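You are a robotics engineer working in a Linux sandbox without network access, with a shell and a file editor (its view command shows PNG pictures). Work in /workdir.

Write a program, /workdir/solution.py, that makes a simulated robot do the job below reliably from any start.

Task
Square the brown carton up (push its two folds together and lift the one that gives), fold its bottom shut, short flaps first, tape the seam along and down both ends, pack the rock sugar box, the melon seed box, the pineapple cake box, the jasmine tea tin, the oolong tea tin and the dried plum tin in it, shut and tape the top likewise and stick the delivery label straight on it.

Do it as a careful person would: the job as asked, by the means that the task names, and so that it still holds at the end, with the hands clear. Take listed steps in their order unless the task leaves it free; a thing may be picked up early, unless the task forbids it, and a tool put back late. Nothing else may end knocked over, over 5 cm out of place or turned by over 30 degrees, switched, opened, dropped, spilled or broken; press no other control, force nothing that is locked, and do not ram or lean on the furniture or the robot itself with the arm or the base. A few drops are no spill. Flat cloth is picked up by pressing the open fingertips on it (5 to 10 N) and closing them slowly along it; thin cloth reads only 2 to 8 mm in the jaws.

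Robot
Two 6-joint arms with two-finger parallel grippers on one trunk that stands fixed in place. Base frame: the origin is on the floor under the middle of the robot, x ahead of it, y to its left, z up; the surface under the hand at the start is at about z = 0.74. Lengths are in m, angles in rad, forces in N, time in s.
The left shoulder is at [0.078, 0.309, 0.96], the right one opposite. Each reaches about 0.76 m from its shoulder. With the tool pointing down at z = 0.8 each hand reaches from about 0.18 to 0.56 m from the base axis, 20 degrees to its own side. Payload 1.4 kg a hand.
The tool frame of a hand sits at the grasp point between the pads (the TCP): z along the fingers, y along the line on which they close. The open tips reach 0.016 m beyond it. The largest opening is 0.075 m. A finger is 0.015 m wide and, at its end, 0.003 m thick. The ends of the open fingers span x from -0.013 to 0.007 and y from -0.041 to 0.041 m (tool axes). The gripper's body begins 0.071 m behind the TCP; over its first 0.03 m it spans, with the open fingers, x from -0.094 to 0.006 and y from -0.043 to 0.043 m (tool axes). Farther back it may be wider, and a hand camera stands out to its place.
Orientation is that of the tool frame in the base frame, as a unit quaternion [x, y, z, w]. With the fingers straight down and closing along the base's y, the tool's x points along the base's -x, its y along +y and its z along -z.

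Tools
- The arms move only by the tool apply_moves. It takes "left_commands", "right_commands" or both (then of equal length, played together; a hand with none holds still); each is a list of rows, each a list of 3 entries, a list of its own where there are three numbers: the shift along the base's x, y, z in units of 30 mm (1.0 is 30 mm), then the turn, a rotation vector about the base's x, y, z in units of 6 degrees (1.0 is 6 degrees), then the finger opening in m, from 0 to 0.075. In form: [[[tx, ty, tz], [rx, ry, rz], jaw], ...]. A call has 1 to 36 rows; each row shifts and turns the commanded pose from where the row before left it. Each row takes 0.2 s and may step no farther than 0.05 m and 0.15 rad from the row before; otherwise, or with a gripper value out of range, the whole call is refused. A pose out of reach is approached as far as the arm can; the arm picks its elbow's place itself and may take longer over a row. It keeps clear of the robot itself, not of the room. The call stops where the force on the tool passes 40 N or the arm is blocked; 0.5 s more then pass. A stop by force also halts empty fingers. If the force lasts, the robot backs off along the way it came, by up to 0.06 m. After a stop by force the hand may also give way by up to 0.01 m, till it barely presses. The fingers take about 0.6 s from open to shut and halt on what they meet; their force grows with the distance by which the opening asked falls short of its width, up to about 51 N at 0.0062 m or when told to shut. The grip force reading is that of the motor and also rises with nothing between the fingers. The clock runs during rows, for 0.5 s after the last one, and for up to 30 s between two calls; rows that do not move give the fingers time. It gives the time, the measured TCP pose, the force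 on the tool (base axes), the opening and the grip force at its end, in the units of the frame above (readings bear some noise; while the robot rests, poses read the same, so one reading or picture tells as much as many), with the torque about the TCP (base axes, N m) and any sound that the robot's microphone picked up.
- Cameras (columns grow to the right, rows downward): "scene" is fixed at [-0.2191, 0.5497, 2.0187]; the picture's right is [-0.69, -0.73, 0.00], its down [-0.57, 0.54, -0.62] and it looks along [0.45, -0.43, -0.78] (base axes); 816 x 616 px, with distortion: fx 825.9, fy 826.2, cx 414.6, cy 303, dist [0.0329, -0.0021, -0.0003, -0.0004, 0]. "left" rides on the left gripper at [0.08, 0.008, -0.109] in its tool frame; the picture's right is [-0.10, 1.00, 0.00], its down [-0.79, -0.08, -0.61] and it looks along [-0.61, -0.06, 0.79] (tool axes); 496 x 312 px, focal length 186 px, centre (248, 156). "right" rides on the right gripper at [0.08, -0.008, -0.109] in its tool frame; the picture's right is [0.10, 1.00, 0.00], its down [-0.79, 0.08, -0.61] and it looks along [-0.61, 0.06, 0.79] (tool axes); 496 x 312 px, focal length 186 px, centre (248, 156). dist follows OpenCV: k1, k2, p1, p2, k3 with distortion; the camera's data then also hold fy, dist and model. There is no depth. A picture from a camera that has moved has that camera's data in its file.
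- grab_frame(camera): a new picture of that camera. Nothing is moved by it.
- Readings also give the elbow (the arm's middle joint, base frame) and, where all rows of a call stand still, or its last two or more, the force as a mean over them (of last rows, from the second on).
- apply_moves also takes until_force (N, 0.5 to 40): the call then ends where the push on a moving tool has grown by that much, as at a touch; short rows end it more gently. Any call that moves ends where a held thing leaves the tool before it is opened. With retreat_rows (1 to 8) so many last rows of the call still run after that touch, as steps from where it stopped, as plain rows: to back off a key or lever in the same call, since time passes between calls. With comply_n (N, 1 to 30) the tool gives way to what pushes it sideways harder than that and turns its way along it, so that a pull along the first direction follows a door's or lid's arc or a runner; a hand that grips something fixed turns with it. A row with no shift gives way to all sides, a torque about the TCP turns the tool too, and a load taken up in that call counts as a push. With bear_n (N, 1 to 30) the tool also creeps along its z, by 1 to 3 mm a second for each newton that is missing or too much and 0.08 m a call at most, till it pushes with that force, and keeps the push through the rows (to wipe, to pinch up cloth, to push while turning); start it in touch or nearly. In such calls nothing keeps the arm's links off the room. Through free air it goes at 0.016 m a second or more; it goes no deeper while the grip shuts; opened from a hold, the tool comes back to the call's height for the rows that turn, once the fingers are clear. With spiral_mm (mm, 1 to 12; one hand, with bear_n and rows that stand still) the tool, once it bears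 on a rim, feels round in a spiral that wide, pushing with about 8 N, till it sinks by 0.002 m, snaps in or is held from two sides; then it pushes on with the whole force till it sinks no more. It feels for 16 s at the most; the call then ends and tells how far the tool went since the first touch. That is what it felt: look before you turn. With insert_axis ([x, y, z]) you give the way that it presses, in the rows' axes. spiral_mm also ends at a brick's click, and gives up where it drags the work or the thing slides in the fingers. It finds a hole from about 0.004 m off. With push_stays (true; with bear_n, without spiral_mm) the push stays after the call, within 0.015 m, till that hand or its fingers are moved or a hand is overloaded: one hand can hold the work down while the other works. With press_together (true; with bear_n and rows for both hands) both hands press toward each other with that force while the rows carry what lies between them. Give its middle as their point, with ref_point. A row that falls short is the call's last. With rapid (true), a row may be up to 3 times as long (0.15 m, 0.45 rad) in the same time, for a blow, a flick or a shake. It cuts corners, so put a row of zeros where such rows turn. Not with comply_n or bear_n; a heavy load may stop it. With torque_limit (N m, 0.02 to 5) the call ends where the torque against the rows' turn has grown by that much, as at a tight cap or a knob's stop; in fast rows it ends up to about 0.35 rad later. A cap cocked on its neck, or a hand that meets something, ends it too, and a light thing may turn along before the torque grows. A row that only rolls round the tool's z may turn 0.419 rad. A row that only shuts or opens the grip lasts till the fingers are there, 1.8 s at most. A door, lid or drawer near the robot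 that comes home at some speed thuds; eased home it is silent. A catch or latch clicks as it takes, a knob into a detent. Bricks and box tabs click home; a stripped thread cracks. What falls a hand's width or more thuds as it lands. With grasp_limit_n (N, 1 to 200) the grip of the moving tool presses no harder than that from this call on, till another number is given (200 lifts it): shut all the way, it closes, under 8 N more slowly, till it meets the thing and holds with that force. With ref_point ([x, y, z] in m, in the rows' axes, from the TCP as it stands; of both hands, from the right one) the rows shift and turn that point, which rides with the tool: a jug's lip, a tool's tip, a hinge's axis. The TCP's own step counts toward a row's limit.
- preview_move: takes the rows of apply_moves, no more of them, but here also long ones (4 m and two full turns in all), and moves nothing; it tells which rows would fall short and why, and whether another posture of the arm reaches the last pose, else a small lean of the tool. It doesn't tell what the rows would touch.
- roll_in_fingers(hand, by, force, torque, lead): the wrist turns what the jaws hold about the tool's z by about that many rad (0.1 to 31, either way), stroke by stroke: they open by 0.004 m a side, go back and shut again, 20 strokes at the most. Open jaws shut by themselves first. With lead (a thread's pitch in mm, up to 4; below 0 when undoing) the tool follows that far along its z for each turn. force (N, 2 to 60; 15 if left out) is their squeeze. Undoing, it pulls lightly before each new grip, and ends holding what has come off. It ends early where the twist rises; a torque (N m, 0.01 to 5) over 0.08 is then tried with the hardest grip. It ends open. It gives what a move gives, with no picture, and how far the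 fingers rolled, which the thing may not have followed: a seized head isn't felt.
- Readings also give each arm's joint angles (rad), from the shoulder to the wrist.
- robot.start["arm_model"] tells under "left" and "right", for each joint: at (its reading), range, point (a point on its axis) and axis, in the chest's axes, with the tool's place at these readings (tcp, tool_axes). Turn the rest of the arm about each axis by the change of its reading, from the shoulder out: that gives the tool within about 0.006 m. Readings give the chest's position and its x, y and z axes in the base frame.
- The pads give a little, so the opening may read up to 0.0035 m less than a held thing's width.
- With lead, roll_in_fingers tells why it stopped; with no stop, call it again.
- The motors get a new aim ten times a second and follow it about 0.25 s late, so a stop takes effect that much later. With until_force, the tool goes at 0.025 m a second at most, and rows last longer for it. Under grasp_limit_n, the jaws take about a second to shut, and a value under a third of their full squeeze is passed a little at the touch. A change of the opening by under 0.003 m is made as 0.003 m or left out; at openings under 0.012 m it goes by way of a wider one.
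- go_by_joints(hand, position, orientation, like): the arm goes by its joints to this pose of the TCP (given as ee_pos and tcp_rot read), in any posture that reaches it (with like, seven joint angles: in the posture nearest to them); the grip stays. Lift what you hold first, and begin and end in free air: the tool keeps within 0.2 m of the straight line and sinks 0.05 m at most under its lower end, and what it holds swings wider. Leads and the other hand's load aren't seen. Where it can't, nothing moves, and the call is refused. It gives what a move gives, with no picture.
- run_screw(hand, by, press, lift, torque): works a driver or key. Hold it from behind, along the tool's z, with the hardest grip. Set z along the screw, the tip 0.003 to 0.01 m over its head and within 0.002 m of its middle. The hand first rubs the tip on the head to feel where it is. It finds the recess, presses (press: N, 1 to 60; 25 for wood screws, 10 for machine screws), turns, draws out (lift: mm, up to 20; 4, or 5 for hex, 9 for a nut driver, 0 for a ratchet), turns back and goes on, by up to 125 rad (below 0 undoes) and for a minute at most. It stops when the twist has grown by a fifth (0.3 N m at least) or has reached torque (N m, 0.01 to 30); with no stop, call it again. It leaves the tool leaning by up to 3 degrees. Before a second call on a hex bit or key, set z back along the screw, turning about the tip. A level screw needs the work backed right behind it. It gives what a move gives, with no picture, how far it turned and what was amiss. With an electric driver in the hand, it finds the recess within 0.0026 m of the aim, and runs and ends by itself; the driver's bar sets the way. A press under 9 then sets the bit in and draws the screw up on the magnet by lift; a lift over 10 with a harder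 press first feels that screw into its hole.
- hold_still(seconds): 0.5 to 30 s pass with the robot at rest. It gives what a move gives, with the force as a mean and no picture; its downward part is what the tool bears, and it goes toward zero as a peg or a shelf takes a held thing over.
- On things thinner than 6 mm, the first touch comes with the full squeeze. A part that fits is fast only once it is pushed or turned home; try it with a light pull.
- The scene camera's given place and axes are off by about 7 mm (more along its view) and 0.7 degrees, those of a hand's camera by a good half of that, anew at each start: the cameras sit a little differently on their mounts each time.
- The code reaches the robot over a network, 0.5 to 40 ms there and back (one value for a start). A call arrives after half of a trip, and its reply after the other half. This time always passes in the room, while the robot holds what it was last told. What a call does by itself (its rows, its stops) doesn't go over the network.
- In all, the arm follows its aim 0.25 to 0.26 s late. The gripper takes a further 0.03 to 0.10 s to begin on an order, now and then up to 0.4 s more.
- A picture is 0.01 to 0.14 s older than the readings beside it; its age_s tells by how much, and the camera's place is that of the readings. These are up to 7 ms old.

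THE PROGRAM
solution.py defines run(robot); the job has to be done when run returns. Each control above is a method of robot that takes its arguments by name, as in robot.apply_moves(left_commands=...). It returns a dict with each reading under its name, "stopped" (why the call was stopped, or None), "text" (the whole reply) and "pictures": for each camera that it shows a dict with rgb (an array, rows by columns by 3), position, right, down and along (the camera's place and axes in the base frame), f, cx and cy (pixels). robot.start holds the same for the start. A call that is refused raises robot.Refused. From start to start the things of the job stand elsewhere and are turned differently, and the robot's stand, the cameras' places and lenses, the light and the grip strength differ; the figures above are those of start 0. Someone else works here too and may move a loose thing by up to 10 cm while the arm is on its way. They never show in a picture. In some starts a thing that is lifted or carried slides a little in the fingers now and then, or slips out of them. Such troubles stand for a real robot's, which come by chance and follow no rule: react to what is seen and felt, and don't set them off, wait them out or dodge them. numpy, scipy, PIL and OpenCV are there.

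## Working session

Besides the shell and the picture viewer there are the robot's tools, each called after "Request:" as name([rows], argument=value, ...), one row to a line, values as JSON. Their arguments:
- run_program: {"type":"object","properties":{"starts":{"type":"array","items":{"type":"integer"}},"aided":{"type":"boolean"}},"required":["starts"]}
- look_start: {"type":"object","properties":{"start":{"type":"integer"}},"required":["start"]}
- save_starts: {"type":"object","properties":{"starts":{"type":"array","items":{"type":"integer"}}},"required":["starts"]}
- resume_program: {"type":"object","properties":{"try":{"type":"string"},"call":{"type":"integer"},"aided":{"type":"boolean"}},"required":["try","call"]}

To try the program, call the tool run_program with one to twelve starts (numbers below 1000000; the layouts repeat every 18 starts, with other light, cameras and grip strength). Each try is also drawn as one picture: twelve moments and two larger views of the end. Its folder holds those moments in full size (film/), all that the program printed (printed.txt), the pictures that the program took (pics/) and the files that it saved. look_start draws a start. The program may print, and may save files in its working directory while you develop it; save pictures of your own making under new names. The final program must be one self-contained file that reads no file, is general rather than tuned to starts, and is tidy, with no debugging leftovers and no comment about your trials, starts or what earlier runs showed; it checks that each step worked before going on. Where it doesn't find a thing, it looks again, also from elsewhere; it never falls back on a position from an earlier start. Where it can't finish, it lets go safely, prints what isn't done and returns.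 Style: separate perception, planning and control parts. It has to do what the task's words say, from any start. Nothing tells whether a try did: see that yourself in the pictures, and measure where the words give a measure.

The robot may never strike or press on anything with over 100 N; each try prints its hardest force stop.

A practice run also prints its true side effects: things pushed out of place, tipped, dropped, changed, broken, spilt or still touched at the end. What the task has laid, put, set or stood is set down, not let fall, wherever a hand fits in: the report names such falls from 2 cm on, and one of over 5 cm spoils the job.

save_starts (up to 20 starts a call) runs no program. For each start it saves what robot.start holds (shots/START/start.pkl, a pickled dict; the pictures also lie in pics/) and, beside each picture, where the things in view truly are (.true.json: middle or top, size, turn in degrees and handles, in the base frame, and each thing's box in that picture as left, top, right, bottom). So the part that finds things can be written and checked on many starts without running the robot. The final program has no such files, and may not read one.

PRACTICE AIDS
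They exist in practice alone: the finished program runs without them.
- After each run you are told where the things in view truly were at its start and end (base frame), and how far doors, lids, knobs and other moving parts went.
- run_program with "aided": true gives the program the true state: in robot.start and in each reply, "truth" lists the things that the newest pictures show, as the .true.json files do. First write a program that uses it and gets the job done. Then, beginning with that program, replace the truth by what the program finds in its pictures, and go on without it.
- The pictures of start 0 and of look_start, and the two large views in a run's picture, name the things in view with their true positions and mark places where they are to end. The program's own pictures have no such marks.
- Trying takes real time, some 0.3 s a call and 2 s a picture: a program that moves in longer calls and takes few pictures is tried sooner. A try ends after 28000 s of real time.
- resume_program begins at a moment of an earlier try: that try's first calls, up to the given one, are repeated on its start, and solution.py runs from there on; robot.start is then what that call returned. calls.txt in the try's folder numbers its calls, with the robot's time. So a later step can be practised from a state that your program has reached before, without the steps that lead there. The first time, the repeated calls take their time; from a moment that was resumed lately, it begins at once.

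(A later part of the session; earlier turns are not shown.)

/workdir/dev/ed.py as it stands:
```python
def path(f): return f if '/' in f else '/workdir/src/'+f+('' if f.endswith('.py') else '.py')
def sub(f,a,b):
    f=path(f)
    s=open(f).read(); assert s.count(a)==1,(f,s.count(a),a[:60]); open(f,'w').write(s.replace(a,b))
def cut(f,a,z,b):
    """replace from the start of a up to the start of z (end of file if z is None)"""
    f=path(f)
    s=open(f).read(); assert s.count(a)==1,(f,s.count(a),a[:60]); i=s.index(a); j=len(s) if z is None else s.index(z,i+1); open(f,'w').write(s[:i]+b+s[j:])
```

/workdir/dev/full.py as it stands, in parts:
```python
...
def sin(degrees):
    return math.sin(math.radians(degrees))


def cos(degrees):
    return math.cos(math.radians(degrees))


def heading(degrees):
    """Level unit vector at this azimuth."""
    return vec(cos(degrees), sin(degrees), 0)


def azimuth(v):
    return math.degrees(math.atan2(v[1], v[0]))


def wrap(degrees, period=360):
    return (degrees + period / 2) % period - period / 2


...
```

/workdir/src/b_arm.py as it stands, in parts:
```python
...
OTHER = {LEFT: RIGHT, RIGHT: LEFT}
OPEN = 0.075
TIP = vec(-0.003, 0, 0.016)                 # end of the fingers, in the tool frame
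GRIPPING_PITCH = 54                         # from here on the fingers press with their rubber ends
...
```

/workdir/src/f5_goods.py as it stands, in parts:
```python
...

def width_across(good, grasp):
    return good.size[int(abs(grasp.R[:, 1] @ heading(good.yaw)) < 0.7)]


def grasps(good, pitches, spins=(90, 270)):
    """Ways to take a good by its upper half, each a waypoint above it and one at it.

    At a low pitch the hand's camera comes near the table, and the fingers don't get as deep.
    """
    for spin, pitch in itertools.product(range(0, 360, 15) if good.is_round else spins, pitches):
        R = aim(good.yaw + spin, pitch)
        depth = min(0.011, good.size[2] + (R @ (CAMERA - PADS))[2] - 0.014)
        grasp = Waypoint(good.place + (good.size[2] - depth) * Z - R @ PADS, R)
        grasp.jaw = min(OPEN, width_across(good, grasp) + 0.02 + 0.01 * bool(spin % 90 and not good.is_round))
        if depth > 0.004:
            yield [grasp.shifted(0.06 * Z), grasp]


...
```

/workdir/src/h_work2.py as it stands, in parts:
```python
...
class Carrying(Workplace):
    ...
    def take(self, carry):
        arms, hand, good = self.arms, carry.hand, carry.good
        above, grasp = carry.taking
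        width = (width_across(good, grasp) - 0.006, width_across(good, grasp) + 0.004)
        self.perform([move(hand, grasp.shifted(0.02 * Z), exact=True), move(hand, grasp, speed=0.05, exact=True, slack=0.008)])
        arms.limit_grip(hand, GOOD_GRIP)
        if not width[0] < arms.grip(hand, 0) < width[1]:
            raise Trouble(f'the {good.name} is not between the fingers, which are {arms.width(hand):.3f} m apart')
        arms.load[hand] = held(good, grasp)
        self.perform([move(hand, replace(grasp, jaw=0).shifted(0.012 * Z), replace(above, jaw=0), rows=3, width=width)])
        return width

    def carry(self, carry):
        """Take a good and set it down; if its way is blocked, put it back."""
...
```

```bash
cd /workdir/dev; python3 - <<'E'
from ed import *
sub('f5_goods.py','''def width_across(good, grasp):
    return good.size[int(abs(grasp.R[:, 1] @ heading(good.yaw)) < 0.7)]
''','''def width_across(good, grasp):
    """How far a good keeps the fingers apart; a box that is taken askew need not turn square with them."""
    closing = wrap(azimuth(grasp.R[:, 1]) - good.yaw, 180)
    skew = 0 if good.is_round else abs(wrap(closing, 90))
    return (good.size[int(abs(closing) > 45)] + FINGER_WIDTH * sin(skew)) / cos(skew)
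''')
sub('f5_goods.py','''        grasp.jaw = min(OPEN, width_across(good, grasp) + 0.02 + 0.01 * bool(spin % 90 and not good.is_round))
        if depth > 0.004:
''','''        width = width_across(good, grasp)
        grasp.jaw = min(OPEN, width + 0.02)
        if depth > 0.004 and width < OPEN - 0.006:
''')
sub('b_arm.py','OPEN = 0.075\n','OPEN, FINGER_WIDTH = 0.075, 0.015\n')
sub('h_work2.py','''        width = (width_across(good, grasp) - 0.006, width_across(good, grasp) + 0.004)
''','''        width = (min(good.size[:2]) - 0.006, min(OPEN - 0.001, width_across(good, grasp) + (0.004 if carry.packs else 0.008)))
''')
E
cd ..; cat src/c_things.py | sed -n '1,61p;102,300p'
```

```text
# ======================================================================================
# Models: the things
# ======================================================================================

class Prism:
    """A convex prism about the origin, from its outline (anticlockwise) and its height along z."""

    def __init__(self, outline, height):
        n = len(outline)
        self.corners = np.array([[*p, z] for z in (-height / 2, height / 2) for p in outline])
        along = np.roll(outline, -1, axis=0) - np.asarray(outline)
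        self.normals = np.array([unit(vec(d[1], -d[0], 0)) for d in along] + [-Z, Z])
        self.offsets = (self.corners @ self.normals.T).max(axis=0)
        # each edge: its two corners and its two faces
        self.edges = np.array([edge for i in range(n) for edge in (
            (i, (i + 1) % n, i, n), (n + i, n + (i + 1) % n, i, n + 1), (i, n + i, i, (i - 1) % n))])


@functools.cache
def cuboid(x, y, z):
    return Prism([(-x / 2, -y / 2), (x / 2, -y / 2), (x / 2, y / 2), (-x / 2, y / 2)], z)


@functools.cache
def cylinder(diameter, height):
    return Prism([0.503 * diameter * heading(a)[:2] for a in range(0, 360, 15)], height)


@dataclass
class Solid:
    """A prism in its place. One without a colour is not looked for, it only hides others."""
    shape: Prism
    middle: np.ndarray
    axes: np.ndarray
    colour: str = None

    def block(self):
        return Block(self.middle, self.shape.corners.max(axis=0), self.axes, len(self.shape.corners) > 20)

    def moved(self, R, p):
        return replace(self, middle=p + R @ self.middle, axes=R @ self.axes)

    def reach_of_rays(self, origin, directions):
        """How far each ray goes before it enters; infinite where it misses."""
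        normals = self.shape.normals @ self.axes.T
        rate = directions @ normals.T
        crossing = (self.shape.offsets - normals @ (origin - self.middle)) / np.where(rate == 0, 1e-12, rate)
        enter = np.where(rate < 0, crossing, -np.inf).max(axis=1)
        leave = np.where(rate >= 0, crossing, np.inf).min(axis=1)
        return np.where((enter < leave) & (enter > 0), enter, np.inf)


def solids_of(things):
    return [solid for thing in things for solid in thing.solids()]


def blocks_of(things):
    return [solid.block() for solid in solids_of(things)]


@dataclass
HALF_LENGTH, HALF_WIDTH = 0.1115, 0.0763    # from the middle of the carton to the middles of its walls
BOARD, FLAP = 0.0035, 0.075
LONG_HINGE, SHORT_HINGE = 0.051, 0.047      # from the middle of the walls' height
NEAR, FAR = 'near', 'far'
SHORT_FLAPS, LONG_FLAPS = (LEFT, RIGHT), (NEAR, FAR)
UNFOLDED, SHUT = (dict.fromkeys(SHORT_FLAPS + LONG_FLAPS, angle) for angle in (0.0, 90.0))


@dataclass
class Carton:
    """The carton, with its length along yaw (to the robot's right) and place under its middle.

    The flaps are those of the end that is worked on: it is up, or toward the robot where the carton
    lies. The other end is taped shut or has its flaps straight. Shear is 90 where it is square.
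    """
    place: np.ndarray
    yaw: float
    lying: bool = False
    taped: bool = False
    shear: float = 90.0
    flaps: dict = field(default_factory=UNFOLDED.copy)

    @property
    def along(self):
        return heading(self.yaw)

    @property
    def across(self):
        return heading(self.yaw + 90)

    def point(self, along=0.0, across=0.0, up=0.0):
        return self.place + along * self.along + across * self.across + up * Z

    def axes(self):
        """Its length, its width and the way to the end that is worked on."""
        return np.column_stack([self.along, Z, -self.across] if self.lying else [self.along, self.across, Z])

    def middle(self):
        if self.lying:
            return self.point(up=HALF_WIDTH * sin(self.shear) + BOARD / 2)
        return self.point(up=LONG_HINGE + (BOARD / 2 if self.taped else FLAP))

    def is_shut(self):
        return bool(min(self.flaps.values()) > 72)

    def balance(self):
        """The centre of mass of the empty carton."""
        return self.middle() + 0.014 * (self.taped - self.is_shut()) * self.axes()[:, 2]

    def top(self):
        """The middle of the seam once the upper flaps are shut."""
        return self.middle() + (LONG_HINGE + BOARD / 2) * Z

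    def tape_spots(self):
        """For the top and for each end: points that the tape has to cover, and the way that they face."""
        parts = [(self.top() + np.linspace(-0.1, 0.1, 9)[:, None] * self.along, Z)]
        for out in (self.along, -self.along):
            parts.append((self.top() + (HALF_LENGTH + BOARD / 2) * out - np.linspace(0.012, 0.04, 5)[:, None] * Z, out))
        return parts

    def wall(self, side):
        """The middle of a wall, the way along it and the way inward."""
        length, width, end = self.axes().T
        slant = cos(self.shear) * length + sin(self.shear) * width
        offset, way = {NEAR: (-HALF_WIDTH * slant, length), FAR: (HALF_WIDTH * slant, -length),
                       LEFT: (-HALF_LENGTH * length, -slant), RIGHT: (HALF_LENGTH * length, slant)}[side]
        return self.middle() + offset, way, np.cross(end, way)

    def hinge(self, side):
        """The middle of a flap's crease, the way along it and the way inward."""
        middle, way, inward = self.wall(side)
        return middle + (LONG_HINGE if side in LONG_FLAPS else SHORT_HINGE) * self.axes()[:, 2], way, inward

    def hull(self):
        upper = FLAP * cos(min(90, *self.flaps.values()))
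        lower = 0 if self.taped else FLAP
        half = vec(HALF_LENGTH + HALF_WIDTH * abs(cos(self.shear)), HALF_WIDTH, LONG_HINGE + (upper + lower) / 2)
        return Block(self.middle() + (upper - lower) / 2 * self.axes()[:, 2], half + BOARD / 2, self.axes())

    def flattened(self):
        """The lying carton pressed flat about its left fold."""
        return FlatCarton(self.point(FlatCarton.size[0] / 2 - HALF_LENGTH - HALF_WIDTH * cos(self.shear)), self.yaw)

    def with_flaps(self, **angles):
        return replace(self, flaps={**self.flaps, **angles})

    def solids(self):
        end, solids = self.axes()[:, 2], []
        for side, angle in self.flaps.items():
            middle, way, inward = self.wall(side)
            half, hinge = (HALF_LENGTH, LONG_HINGE) if side in LONG_FLAPS else (HALF_WIDTH, SHORT_HINGE)
            solids.append(Solid(cuboid(2 * half + BOARD, 2 * hinge, BOARD), middle,
                                np.column_stack([way, end, -inward]), 'brown'))
            for sign, fold in ((1, angle), (-1, 90 * self.taped)):
                out = sign * cos(fold) * end + sin(fold) * inward
                solids.append(Solid(cuboid(2 * half - BOARD, FLAP, BOARD), middle + sign * hinge * end + FLAP / 2 * out,
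                                    np.column_stack([way, out, np.cross(way, out)]), 'brown'))
        return solids


@dataclass
class FlatCarton:
    """The carton as it comes, with its two outer folds along yaw from its middle."""
    place: np.ndarray
    yaw: float
    size = (0.37, 2 * (LONG_HINGE + FLAP), 0.01)
    lying, shear = True, 0.0

    def flattened(self):
        return self

    def fold(self, side):
        return self.place - SIDE[side] * self.size[0] / 2 * heading(self.yaw)

    def hull(self):
        return standing_block(self.place, self.size, self.yaw)

    def opened(self, shear):
        """The carton opened up about its left fold."""
        place = self.fold(LEFT) + (HALF_LENGTH + HALF_WIDTH * cos(shear)) * heading(self.yaw)
        return Carton(place, self.yaw, lying=True, shear=shear)

    def solids(self):
        return [Solid(cuboid(*self.size), self.place + self.size[2] / 2 * Z, turn(Z, self.yaw), 'brown')]


LABEL_SIZE = (0.114, 0.076, 0.0004)
LABEL_LEVEL = TABLE + 0.075


def label_on(carton, half):
    """The label as it is to lie on one half of the shut carton."""
    return Good('label', 'white', LABEL_SIZE, False, carton.top() + half * 0.031 * carton.across, carton.yaw)


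@dataclass
class Feeder:
    """The label feeder; place is under the label's middle, and yaw points away from its free end."""
    place: np.ndarray
    yaw: float
    loaded: bool = True

    def label(self):
        return Good('label', 'white', LABEL_SIZE, False, at_height(self.place, LABEL_LEVEL), self.yaw)

    def ways_up(self):
        return [self]

    def free_end(self):
        return at_height(self.place, LABEL_LEVEL) - LABEL_SIZE[0] / 2 * heading(self.yaw)

    def solids(self):
        R = turn(Z, self.yaw)
        body = Solid(cuboid(0.108, 0.119, 0.074), self.place + R @ vec(0.03, 0, 0.037), R, 'dark')
        return [body] + self.label().solids() * self.loaded


GUN_LEVEL = 0.029                           # half its thickness
GUN_ROLL, GUN_ROLLER = vec(0.0375, 0.0085, 0), vec(0.1425, -0.0515, 0)
GUN_HANDLE = vec(-0.087, -0.0185, 0)
GUN_PARTS = [Solid(shape, middle, np.eye(3), colour) for shape, middle, colour in (
    (cylinder(0.108, 0.05), GUN_ROLL, 'brown'), (cylinder(0.076, 0.002), GUN_ROLL + 0.025 * Z, 'red'),
    (cuboid(0.128, 0.022, 0.031), GUN_HANDLE, 'red'), (cylinder(0.022, 0.052), GUN_ROLLER, 'dark'),
    (cuboid(0.06, 0.04, 0.058), vec(0.11, -0.03, 0), None))]
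GUN_UNDERSIDE = [Solid(cylinder(0.076, 0.002), GUN_ROLL - 0.025 * Z, np.eye(3), 'red'), Solid(
    Prism([(-0.096, -0.0205), (0.089, -0.0395), (0.096, -0.0305), (0.014, 0.0395), (-0.096, 0.0355)], 0.002),
    vec(0.056, -0.0155, -0.0285), np.eye(3), 'steel')]
GUN_CORNERS = np.vstack([part.middle + part.shape.corners for part in GUN_PARTS])


@dataclass
class Gun:
    """The tape gun, with its head toward yaw. It belongs on its plate; a fall may leave it rolled, with its head risen."""
    place: np.ndarray
    yaw: float
    roll: float = 0.0
    rise: float = 0.0

    def pose(self):
        R = turn(Z, self.yaw) @ turn(Y, -self.rise) @ turn(X, self.roll)
        return self.place - (GUN_CORNERS @ R[2]).min() * Z, R

    def on_edge(self):
        return bool(self.roll % 180)

    def handle(self, along):
        p, R = self.pose()
        return p + R @ vec(along, GUN_HANDLE[1], 0)

    def ways_up(self):
        return [replace(self, roll=roll, rise=rise) for roll, rise in ((0, 0), (180, 4), (90, 6), (-90, 21), (-90, -15), (-90, -50))]

    def solids(self):
        p, R = self.pose()
        return [part.moved(R, p) for part in GUN_PARTS + (GUN_UNDERSIDE if self.roll == 180 else [])]
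```

```bash
cd /workdir; cat src/i_setup.py; cat dev/dryall.py
```

```text
# ======================================================================================
# The job: setting the carton up, shutting and taping it
# ======================================================================================

TAPING_PLACE = vec(0.44, -0.14, TABLE)
FOLDED = {LEFT: 72, RIGHT: 45, FAR: 33, NEAR: 33}   # a flap that rests at this angle is folded well enough


class Setting(Carrying):
    """The steps that are done to the carton. Each goes on from what is seen, so that it can be tried again."""

    tape_begun = False      # whether the seam that is worked on may have some tape on it
    gun_taken = None        # how the gun lay, while it is in the hand
    gun_fell = False

    def make_room(self, work, stance, enough, planner=None, least=0.0):
        """Slide the carton to where some work is comfortable, and on from there if it ends too far off.

        The stance is the best place and yaw for the work, and the leeway in the yaw.
        """
        self.clear_space()
        for share in (1, 0.6, 0.3):
            route = (planner or self.planner)().way_to_work(self.carton, stations_near(self.carton, *stance), work,
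                                                            least * (share == 1), share * enough, self.planner())
            if not route:
                return
            with contextlib.suppress(NoRoom):       # the carton may have missed a stop on its way
                for goal in route:
                    self.manoeuvre(shifting(self.carton, moved_to(self.carton, goal)), 'move the carton')
                    self.inspect()

    def square_up(self):
        if self.carton.lying and self.carton.shear < 68:
            self.make_room(lambda c: [(squaring(c), c)], (MIDDLE - 0.02 * Y, -96, 20), 0.4)
            self.manoeuvre(squaring(self.carton), 'square the carton up')
            if self.inspect(*self.shapes).shear < 68:
                raise Trouble('the carton is not square yet')

    def roll(self):
        self.make_room(lambda c: [(rolling(c), c)], (MIDDLE, -88, 20), 0.35)
        before = self.carton
        self.manoeuvre(rolling(before), 'roll the carton')
        if self.inspect(before).lying == before.lying:
            raise Trouble('the carton has not rolled')

    def stand_up(self):
        if self.carton.lying:
            self.square_up()
            self.roll()

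    def turn_over(self):
        while self.carton.lying or not self.carton.taped:
            self.roll()

    def fold_short_flaps(self):
        """Goods under the right flap keep it from being bent in as far as the left one."""
        farthest = {RIGHT: 92 if self.packed else 135, LEFT: 135}
        due = [side for side in farthest if self.carton.flaps[side] < FOLDED[side]]
        for i, side in enumerate(due):
            self.make_room(lambda c: [(folding_short(c, later, farthest[later]), c) for later in due[i:]],
                           (MIDDLE + 0.03 * Y, -88, 25), 0.2 if i else 0.35)
            self.manoeuvre(folding_short(self.carton, side, farthest[side]), f'fold the {side} flap')
            if self.inspect().flaps[side] < FOLDED[side]:
                raise Trouble(f'the {side} flap has sprung back')

    def fold_long_flaps(self):
        """They are folded where the carton can still be moved once there is no upright flap to hold it by."""
        def work(carton):
            folded = carton.with_flaps(near=46, far=46)
            return [*((folding_long(carton, later), carton) for later in due[i:]), (shoving(folded, folded), folded)]

        due = [side for side in (FAR, NEAR) if self.carton.flaps[side] < FOLDED[side]]
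        for i, side in enumerate(due):
            self.make_room(work, (TAPING_PLACE, -55, 32), 0.2 if i else 0.35)
            self.manoeuvre(folding_long(self.carton, side), f'fold the {side} flap')
            if self.inspect().flaps[side] < FOLDED[side]:
                raise Trouble(f'the {side} flap has sprung back')

    def slide_gun(self, goal, slack):
        """Slide the gun until it is near enough to a goal."""
        for _ in range(7):
            gun = self.things['gun']
            if norm(gun.place - goal.place) + 0.0014 * abs(wrap(gun.yaw - goal.yaw)) < slack:
                return
            self.park()
            self.perform(gun_toward(self.planner('gun'), gun, goal), 'gun')
            self.park(RIGHT)
            self.find('gun', RIGHT)
        raise Trouble('the tape gun does not go where it should')

    def right_gun(self):
        """Find the gun after a fall, and put it back on its plate. Its handle has to pivot in the grip if it is flipped."""
        for _ in range(6):
            gun = self.find('gun', RIGHT, fallen=True)
            self.gun_fell = bool(gun.roll)
            if not self.gun_fell:
                return
            self.park()
            self.arms.limit_grip(RIGHT, FULL_GRIP if gun.on_edge() else 11)
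            self.perform(gun_righting(self.planner('gun'), gun), 'gun')
            self.arms.limit_grip(RIGHT)
            self.park(RIGHT)
        raise Trouble('the tape gun does not lie on its plate')

    def put_gun_home(self):
        if self.gun_fell or self.find('gun', RIGHT).roll:
            self.right_gun()
        self.slide_gun(self.gun_home, 0.03)

    def take_gun(self):
        self.slide_gun(gun_staging(self.planner('gun'), self.find('gun', RIGHT)), 0.012)
        self.manoeuvre(taking_gun(self.things['gun']), 'take the tape gun', 'gun')
        grasp, self.arms.load[RIGHT] = self.arms.here(RIGHT), TAPING_GRIP.load()
        self.gun_taken = self.things.pop('gun')
        self.perform([move(RIGHT, grasp.shifted(0.01 * Z), grasp.shifted(0.03 * Z), rows=4, width=HANDLE_WIDTH)])

    def put_gun_down(self):
        """Lay the gun back as it lay."""
        down = TAPING_GRIP.waypoint(*self.gun_taken.pose())
        self.park(LEFT)
        self.perform([reach(RIGHT, down.shifted(0.03 * Z)), move(RIGHT, down.shifted(0.012 * Z), rows=4, exact=True),
                      move(RIGHT, down.shifted(0.002 * Z), rows=4, width=HANDLE_WIDTH)])
        self.arms.load[RIGHT], self.things['gun'], self.gun_taken = None, self.gun_taken, None
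        self.perform([move(RIGHT, down, rows=4), release(RIGHT, replace(down, jaw=0.05)),
                      move(RIGHT, down.shifted(0.085 * Z, jaw=0.05))])

    def free_hands(self):
        """The gun is laid down first. If it has slipped out of the fingers, it is looked for later."""
        if self.gun_taken and self.arms.width(RIGHT) > HANDLE_WIDTH[0] / 2:
            self.draw_back(RIGHT)
            self.back_off(LEFT)
            self.put_gun_down()
        elif self.gun_taken:
            self.things['gun'] = replace(self.gun_taken, place=at_height(self.arms.pose(RIGHT)[0], TABLE))
            self.gun_taken, self.gun_fell = None, True
        super().free_hands()

    def is_taped(self):
        """Whether tape shows all along the seam and down both ends."""
        for spots, facing in self.carton.tape_spots():
            covered = np.zeros(len(spots), bool)
            for view in self.views_of(spots, facing):
                covered |= tape_shown(view, self.carton, spots, facing)
                if covered.all():
                    break
            if covered.mean() < 0.8:
                return False
        return True

    def lay_tape(self):
        """With the gun in hand, run it over the seam. Where tape lies already, none is heard to come off the roll."""
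        sound = None if self.tape_begun else 'rip'
        self.tape_begun, self.arms.sounds = True, []
        self.manoeuvre(taping(self.carton, sound), 'tape the seam', floor=-0.3)

    def taping_planner(self):
        planner = self.planner('carton', 'gun')
        planner.loads = {LEFT: None, RIGHT: TAPING_GRIP.load()}
        return planner

    def tape(self):
        if self.gun_fell:
            self.put_gun_home()
        if not (self.carton.is_shut() and self.is_taped()):
            self.fold_long_flaps()
            self.make_room(lambda c: [(taping(c), c)], (TAPING_PLACE, -46, 18), 0.45, self.taping_planner)
            self.take_gun()
            self.lay_tape()
            self.put_gun_down()
            if not self.inspect(self.carton.with_flaps(near=55, far=55)).is_shut() or not self.is_taped():
                raise Trouble('the seam is not taped')
        self.tape_begun = False


"""dry runs of real surveys: dryall.py [-v] starts"""
from dry import *
import glob
def ck(s): return sorted(glob.glob(f'/workdir/runs/*_start{s}/0.pkl'))[-1][14:-4]
def go(s):
    try: play(ck(s),[],'-v' not in sys.argv)
    except Exception: print(s,traceback.format_exc()[-500:])
if __name__=='__main__':
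    import multiprocessing; multiprocessing.Pool(2).map(go,[int(x) for x in sys.argv[1:] if x!='-v'] or [s for s in range(19,37) if glob.glob(f'/workdir/runs/*_start{s}/0.pkl')],1)

def stuck(s):
    w=oload(ck(s)); w.things,w.packed,w.arms.load=pickle.load(open(f'/tmp/dry_{s}.pkl','rb')); return w
```

```bash
cd /workdir; cat src/d_vision.py
```

```text
# ======================================================================================
# Perception: pictures
# ======================================================================================

# Colours as (log red / green, log green / blue), from pale to deep, once the table has its own colour.
COLOURS = {'table': [(0.07, 0.19)], 'white': [(0.0, 0.02)], 'brown': [(0.23, 0.35), (0.38, 0.62), (0.44, 0.85)],
           'blue': [(-0.16, -0.21), (-0.7, -0.57)], 'yellow': [(0.14, 0.65), (0.26, 1.7)],
           'orange': [(0.44, 0.4), (0.64, 0.72), (0.76, 1.4)], 'green': [(-0.2, 0.22), (-0.62, 0.5)],
           'red': [(0.58, 0.1), (1.15, 0.14)], 'purple': [(0.17, -0.28), (0.45, -0.72)]}
EDGE_BIAS = 0.5     # pixels by which the brighter side of an edge seems to spread


def chroma(rgb):
    logs = np.log(np.maximum(rgb, 0) + 0.015)
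    return np.stack([logs[..., 0] - logs[..., 1], logs[..., 1] - logs[..., 2]], axis=-1)


@functools.cache
def colour_chart(colour):
    """For chromas from -2 to 2 in steps of 0.01: how surely each is the named colour."""
    grid = np.stack(np.mgrid[-200:201, -200:201], axis=-1) / 100
    distance = {}
    for name, line in COLOURS.items():
        shades = [shade for a, b in zip(line, line[1:]) for shade in np.linspace(a, b, 12)] or line
        distance[name] = np.min([np.linalg.norm(grid - shade, axis=-1) for shade in shades], axis=0)
    mine = distance.pop(colour)
    return np.clip(0.5 + (np.min(list(distance.values()), axis=0) - mine) / 0.12, 0, 1)


def likeness(rgb, colour):
    """How surely (0 to 1) each pixel has the named colour; the table has a brightness of about 0.5."""
    c, light = chroma(rgb), rgb.max(axis=-1)
    if colour == 'dark':
        return np.clip((0.36 - light) / 0.1, 0, 1) * np.clip(3.5 - 10 * np.linalg.norm(c + vec(0.03, 0.1), axis=-1), 0, 1)
    index = np.clip(100 * c + 200.5, 0, 400).astype(int)
    darkest = {'white': 0.6, 'steel': 0.2, 'table': 0.2}.get(colour, 0.06)
    chart = colour_chart('white' if colour == 'steel' else colour)
    return chart[index[..., 0], index[..., 1]] * np.clip(0.5 + 4 * (light / darkest - 1), 0, 1)


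@dataclass
class View:
    """A colour-balanced picture with its camera; hidden marks the pixels that the robot may cover."""
    rgb: np.ndarray
    position: np.ndarray
    axes: np.ndarray
    focal: np.ndarray
    centre: np.ndarray
    lens: np.ndarray
    hidden: np.ndarray = None

    @classmethod
    def of(cls, picture):
        return cls(picture['rgb'].astype(np.float32) / 255, vec(*picture['position']),
                   np.column_stack([picture['right'], picture['down'], picture['along']]),
                   vec(picture['f'], picture.get('fy', picture['f'])), vec(picture['cx'], picture['cy']) - 0.5,
                   vec(*picture.get('dist', [0] * 5)), np.zeros(picture['rgb'].shape[:2], np.uint8))

    def depth(self, points):
        return (points - self.position) @ self.axes[:, 2]

    def project(self, points):
        local = (np.atleast_2d(points) - self.position) @ self.axes
        x, y = (local[:, :2] / np.maximum(local[:, 2:], 1e-3)).T
        if self.lens.any():
            k1, k2, p1, p2, k3 = self.lens
            r = np.minimum(x * x + y * y, 1.0)
            gain = 1 + r * (k1 + r * (k2 + r * k3))
            x, y = x * gain + 2 * p1 * x * y + p2 * (r + 2 * x * x), y * gain + p1 * (r + 2 * y * y) + 2 * p2 * x * y
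        return np.column_stack([x, y]) * self.focal + self.centre

    def rays(self, pixels):
        flat = (np.atleast_2d(pixels) - self.centre) / self.focal
        if self.lens.any():
            flat = cv2.undistortPoints(flat[:, None], np.eye(3), self.lens)[:, 0]
        rays = np.column_stack([flat, np.ones(len(flat))]) @ self.axes.T
        return rays / np.linalg.norm(rays, axis=1, keepdims=True)

    def on_level(self, pixels, z):
        rays = self.rays(pixels)
        return self.position + rays * (z - self.position[2]) / np.minimum(rays[:, 2:], -1e-3)

    def is_open(self, pixels):
        """Whether pixels lie in the picture and clear of the robot."""
        height, width = self.hidden.shape
        column, row = np.moveaxis(np.rint(np.clip(pixels, -1, 9999)).astype(int), -1, 0)
        inside = (column > 0) & (column < width - 1) & (row > 0) & (row < height - 1)
        return inside & (self.hidden[row * inside, column * inside] == 0)

    def shows(self, points):
        return (self.depth(points) > 0.03) & self.is_open(self.project(points))

    def sample(self, pixels):
        """Colours at an array (rows, columns, 2) of pixel places."""
        return cv2.remap(self.rgb, pixels.astype(np.float32), None, cv2.INTER_LINEAR, borderMode=cv2.BORDER_REPLICATE)

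    def hide(self, corners, border):
        """Mark as hidden what a convex body with these corners covers."""
        ahead = list(zip(corners, self.depth(corners) - 0.01))
        points = [p for p, d in ahead if d > 0]
        points += [p + (q - p) * d / (d - e) for p, d in ahead for q, e in ahead if d > 0 >= e]
        if points:
            hull = cv2.convexHull(self.project(np.array(points)).astype(np.int32))
            cv2.fillConvexPoly(self.hidden, hull, 1)
            cv2.polylines(self.hidden, [hull], True, 1, 2 * border)

    def hide_own_hand(self, p, R, jaw):
        for side in (1, -1):
            self.hide(p + (FINGER_CORNERS + jaw / 2 * Y) * vec(1, side, 1) @ R.T, 6)
        palm = Block(vec(-0.044, 0, -0.078), vec(0.051, max(0.045, jaw / 2 + 0.025), 0.02), np.eye(3))
        self.hide(p + palm.corners() @ R.T, 6)

    def hide_balls(self, balls):
        for ball, pixel, depth in zip(balls, self.project(balls[:, :3]), self.depth(balls[:, :3])):
            distance = norm(ball[:3] - self.position)
            if depth > max(ball[3], cos(65) * distance):
                radius = self.focal[0] * (ball[3] + 0.012) * distance / depth ** 2
                cv2.circle(self.hidden, np.rint(pixel).astype(int).tolist(), int(radius), 1, -1)


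def table_gains(view):
    """Factors for red, green and blue that give the table its standard colour, or None if too little shows."""
    spots = np.array([[x, y, TABLE] for x in np.arange(0.3, 0.72, 0.008) for y in np.arange(-0.6, 0.15, 0.008)])
    spots = spots[view.shows(spots)]
    if len(spots) < 400:
        return None
    rgb = view.sample(view.project(spots[::1 + len(spots) // 900])[None])[0]
    shades = np.column_stack([chroma(rgb), 0.2 * np.log(rgb[:, 1] + 0.015)])
    # the table is the commonest shade, counted together with the carton, which is redder by a known amount
    alike, board = (np.linalg.norm(shades[:, None] + offset - shades, axis=-1) < 0.07 for offset in (0, (0.16, 0.15, -0.03)))
    score = alike.mean(axis=1) + np.minimum(board.mean(axis=1), 4 * alike.mean(axis=1))
    score -= 0.5 * np.linalg.norm(shades[:, :2] - COLOURS['table'][0], axis=1)
    table = alike[score.argmax()]
    for _ in range(4):
        table = np.linalg.norm(shades - shades[table].mean(axis=0), axis=1) < 0.07
    if table.mean() < 0.15:
        return None
    red, blue = COLOURS['table'][0] - shades[table, :2].mean(axis=0)
    return (0.47 / np.median(rgb[table, 1]) * np.exp(vec(red, 0, -blue))).astype(np.float32)


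# ======================================================================================
# Perception: fitting outlines
# ======================================================================================

class Outline:
    """Points on the outlines of some solids as a view shows them, with the picture's edges near each."""

    def __init__(self, view, solids, reach):
        owner, local, tangent = self._points(view, solids)
        self.owner, self.local = owner, local
        points = self.points(solids)
        rays = points - view.position
        distance = np.linalg.norm(rays, axis=1)
        keep = view.shows(points) & (points[:, 2] > TABLE - 0.004)
        for i, solid in enumerate(solids):
            keep &= (owner == i) | (solid.reach_of_rays(view.position, rays / distance[:, None]) > distance - 0.004)
        self.owner, self.local, points, tangent = owner[keep], local[keep], points[keep], tangent[keep]
        self.pixels = view.project(points)
        self.offsets, self.weights, self.normals = np.zeros((0, 4)), np.zeros((0, 4)), np.zeros((0, 2))
        if len(points):
            along = view.project(points + 1e-4 * tangent) - self.pixels
            self.normals = np.column_stack([along[:, 1], -along[:, 0]]) / np.linalg.norm(along, axis=1, keepdims=True)
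            middles = np.array([solid.middle for solid in solids])[self.owner]
            inward = view.project(points + 1e-3 * (middles - points)) - self.pixels
            self.normals *= -np.sign((inward * self.normals).sum(axis=1, keepdims=True))
            self._find_edges(view, solids, reach)

    @staticmethod
    def _points(view, solids):
        owner, local, tangent = [0], [NONE + 99], [X]
        for i, solid in enumerate(solids):
            shape, eye = solid.shape, (view.position - solid.middle) @ solid.axes
            facing = shape.normals @ eye > shape.offsets
            rim = shape.edges[facing[shape.edges[:, 2]] != facing[shape.edges[:, 3]]] if solid.colour else []
            for a, b, _, _ in rim:
                a, b = shape.corners[a], shape.corners[b]
                count = int(view.focal[0] * norm(np.cross(a - eye, b - eye)) / norm((a + b) / 2 - eye) ** 2 / 5 + 0.7)
                count = min(count, 40) if norm(b - a) > 1.2 * BOARD else 0
                owner += [i] * count
                local += [a + (b - a) * (k + 0.5) / count for k in range(count)]
                tangent += [solid.axes @ (b - a) / norm(b - a)] * count
        return np.array(owner), np.array(local), np.array(tangent)

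    def points(self, solids):
        axes = np.array([solid.axes for solid in solids])[self.owner]
        return np.array([solid.middle for solid in solids])[self.owner] + np.einsum('nij,nj->ni', axes, self.local)

    def _behind(self, view, solids):
        """For each point: whether its own colour lies beyond it, and whether that is the same flat face."""
        rays = view.rays(self.pixels + 3 * self.normals)
        reaches = np.array([solid.reach_of_rays(view.position, rays) for solid in solids])
        beyond, hit = reaches.argmin(axis=0), np.isfinite(reaches.min(axis=0))
        colours = np.array([str(solid.colour) for solid in solids])
        faces, middles = np.array([s.axes[:, 2] for s in solids]), np.array([s.middle for s in solids])
        alike = hit & (colours[beyond] == colours[self.owner])
        level = (np.abs((faces[beyond] * faces[self.owner]).sum(axis=1)) > 0.95) & (
            np.abs(((middles[beyond] - middles[self.owner]) * faces[self.owner]).sum(axis=1)) < 0.008)
        return colours[self.owner], alike, alike & level

    def _find_edges(self, view, solids, reach):
        """Keep, for each point, the four likeliest edges along its normal."""
        colours, inner, flush = self._behind(view, solids)
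        steps = np.arange(-reach - 4, reach + 5)
        line = self.pixels[:, None] + steps[:, None] * self.normals[:, None]
        side = self.normals[:, None, ::-1] * vec(1.3, -1.3)
        rgb = sum(view.sample(line + k * side) for k in (-1, 0, 1)) / 3
        own = np.zeros(rgb.shape[:2])
        for colour in set(colours):
            own[colours == colour] = likeness(rgb[colours == colour], colour)
        step = np.linalg.norm(rgb[:, 2:] - rgb[:, :-2], axis=-1) / ((rgb[:, 2:] + rgb[:, :-2]).mean(axis=-1) / 2 + 0.1)
        before, at, after = step[:, 2:-4], step[:, 3:-3], step[:, 4:-2]
        inside, outside = (own[:, :-8] + own[:, 1:-7] + own[:, 2:-6]) / 3, (own[:, 7:-1] + own[:, 8:]) / 2
        clear = view.is_open(line)
        weight = (np.clip(at / 0.12 - 0.25, 0, 1) * ((at >= before) & (at > after)) * clear[:, 2:-6] * clear[:, 6:-2]
                  * np.clip(1.5 * inside, 0, 1) * np.where(inner[:, None], 0.6 * outside, 1 - 0.9 * outside))
        offset = steps[4:-4] + 0.5 * (before - after) / np.minimum(before - 2 * at + after, -1e-6)
        offset += EDGE_BIAS * np.where(colours == 'white', -1, 1)[:, None]
        best = np.argsort(-weight * (1 - 0.3 * np.abs(steps[4:-4]) / reach), axis=1)[:, :4]
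        self.offsets = np.clip(np.take_along_axis(offset, best, 1), -reach - 1, reach + 1)[~flush]
        self.weights = np.take_along_axis(weight, best, 1)[~flush]
        self.owner, self.local, self.pixels, self.normals, self.inner = (
            a[~flush] for a in (self.owner, self.local, self.pixels, self.normals, inner))

    def hits(self):
        """How surely each point lies on an edge of the picture."""
        return (self.weights * np.exp(-0.5 * (self.offsets / 1.2) ** 2)).max(axis=1)

    def share(self):
        return self.hits().sum() / max(len(self.pixels), 12)

    def shifts(self, view, solids):
        """How far each point has moved along its normal, in pixels, with the view and solids changed."""
        return ((view.project(self.points(solids)) - self.pixels) * self.normals).sum(axis=1)


def lacks_a_part(outlines, hits):
    """Whether a solid that makes up much of some outlines lies on hardly any edges."""
    owners = np.concatenate([outline.owner for outline in outlines])
    return any(count > max(12, 0.15 * len(owners)) and hits[owners == owner].mean() < 0.2
               for owner, count in zip(*np.unique(owners, return_counts=True)))


@dataclass
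class Fit:
    values: np.ndarray
    spread: np.ndarray      # how far off each value may still be
    found: float            # how many outline points lie on an edge of the picture
    points: int
    partial: bool = False

    @property
    def share(self):
        return self.found / max(self.points, 12)


def fit_outlines(scene, guess, spread, reaches=(16, 6, 3), tries=300, matched=None, misses=lambda values: ()):
    """The values near guess for which scene(values), a list of (view, solids), best fits its pictures.

    Outlines that have been matched to their edges already may be given for the first round. Other
    measurements come in as misses(values), each in units of its own scatter.
    """
    guess, spread = np.asarray(guess, float), np.asarray(spread, float)
    size, chance = len(guess), np.random.default_rng(0)
    at, fit = np.zeros(size), Fit(guess, spread, 0, 0)
    for reach in reaches:
        outlines = matched or [Outline(view, solids, reach) for view, solids in scene(guess + at * spread)]
        matched = None
        offsets, weights = (np.vstack([getattr(o, name) for o in outlines]) for name in ('offsets', 'weights'))
        if len(offsets) < 6:
            break
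        nudged = guess + (at + 0.01 * np.eye(size, size + 1, 1).T) * spread
        shifts = np.column_stack([np.concatenate([o.shifts(*seen) for o, seen in zip(outlines, scene(v))]) for v in nudged])
        offsets, slopes = offsets - shifts[:, :1], (shifts[:, 1:] - shifts[:, :1]) / 0.01
        missed = np.column_stack([vec(*misses(values)) for values in nudged])
        rates = (missed[:, 1:] - missed[:, :1]) / 0.01

        def support(step, width):
            return weights * np.exp(-0.5 * ((offsets - (step @ slopes.T)[..., None]) / width) ** 2)

        def worth(step, width):
            return 0.5 * support(step, width).max(axis=-1).sum(axis=-1) - 0.5 * ((at + step) ** 2).sum(axis=-1)

        def climb(step, width):
            while True:
                for _ in range(4):
                    pull = support(step, width)
                    pull /= (pull.sum(axis=1, keepdims=True) + 0.15) * (2 * width ** 2)
                    normal = (slopes.T * pull.sum(axis=1)) @ slopes + rates.T @ rates + np.eye(size)
                    step = np.linalg.solve(normal, slopes.T @ (pull * offsets).sum(axis=1) - rates.T @ missed[:, 0] - at)
                if width <= 1:
                    return step, normal
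                width = max(1.0, 0.6 * width)

        starts = [(np.zeros(size), reach / 2), (np.zeros(size), 1.5)]
        if tries and reach > 4:
            steps = chance.normal(0, 1, (tries, size))
            steps /= np.maximum(1, np.sqrt(((steps @ slopes.T) ** 2).mean(axis=1, keepdims=True)) / (0.7 * reach))
            starts += [(step, reach / 5) for step in steps[np.argsort(-worth(steps, reach / 5))[:4]]]
        step, normal = max((climb(*start) for start in starts), key=lambda result: worth(result[0], 1.2))
        at, hits = at + step, support(step, 1.2).max(axis=1)
        fit = Fit(guess + at * spread, spread * np.sqrt(np.diag(np.linalg.inv(normal))), float(hits.sum()), len(hits),
                  lacks_a_part(outlines, hits))
    return fit
```

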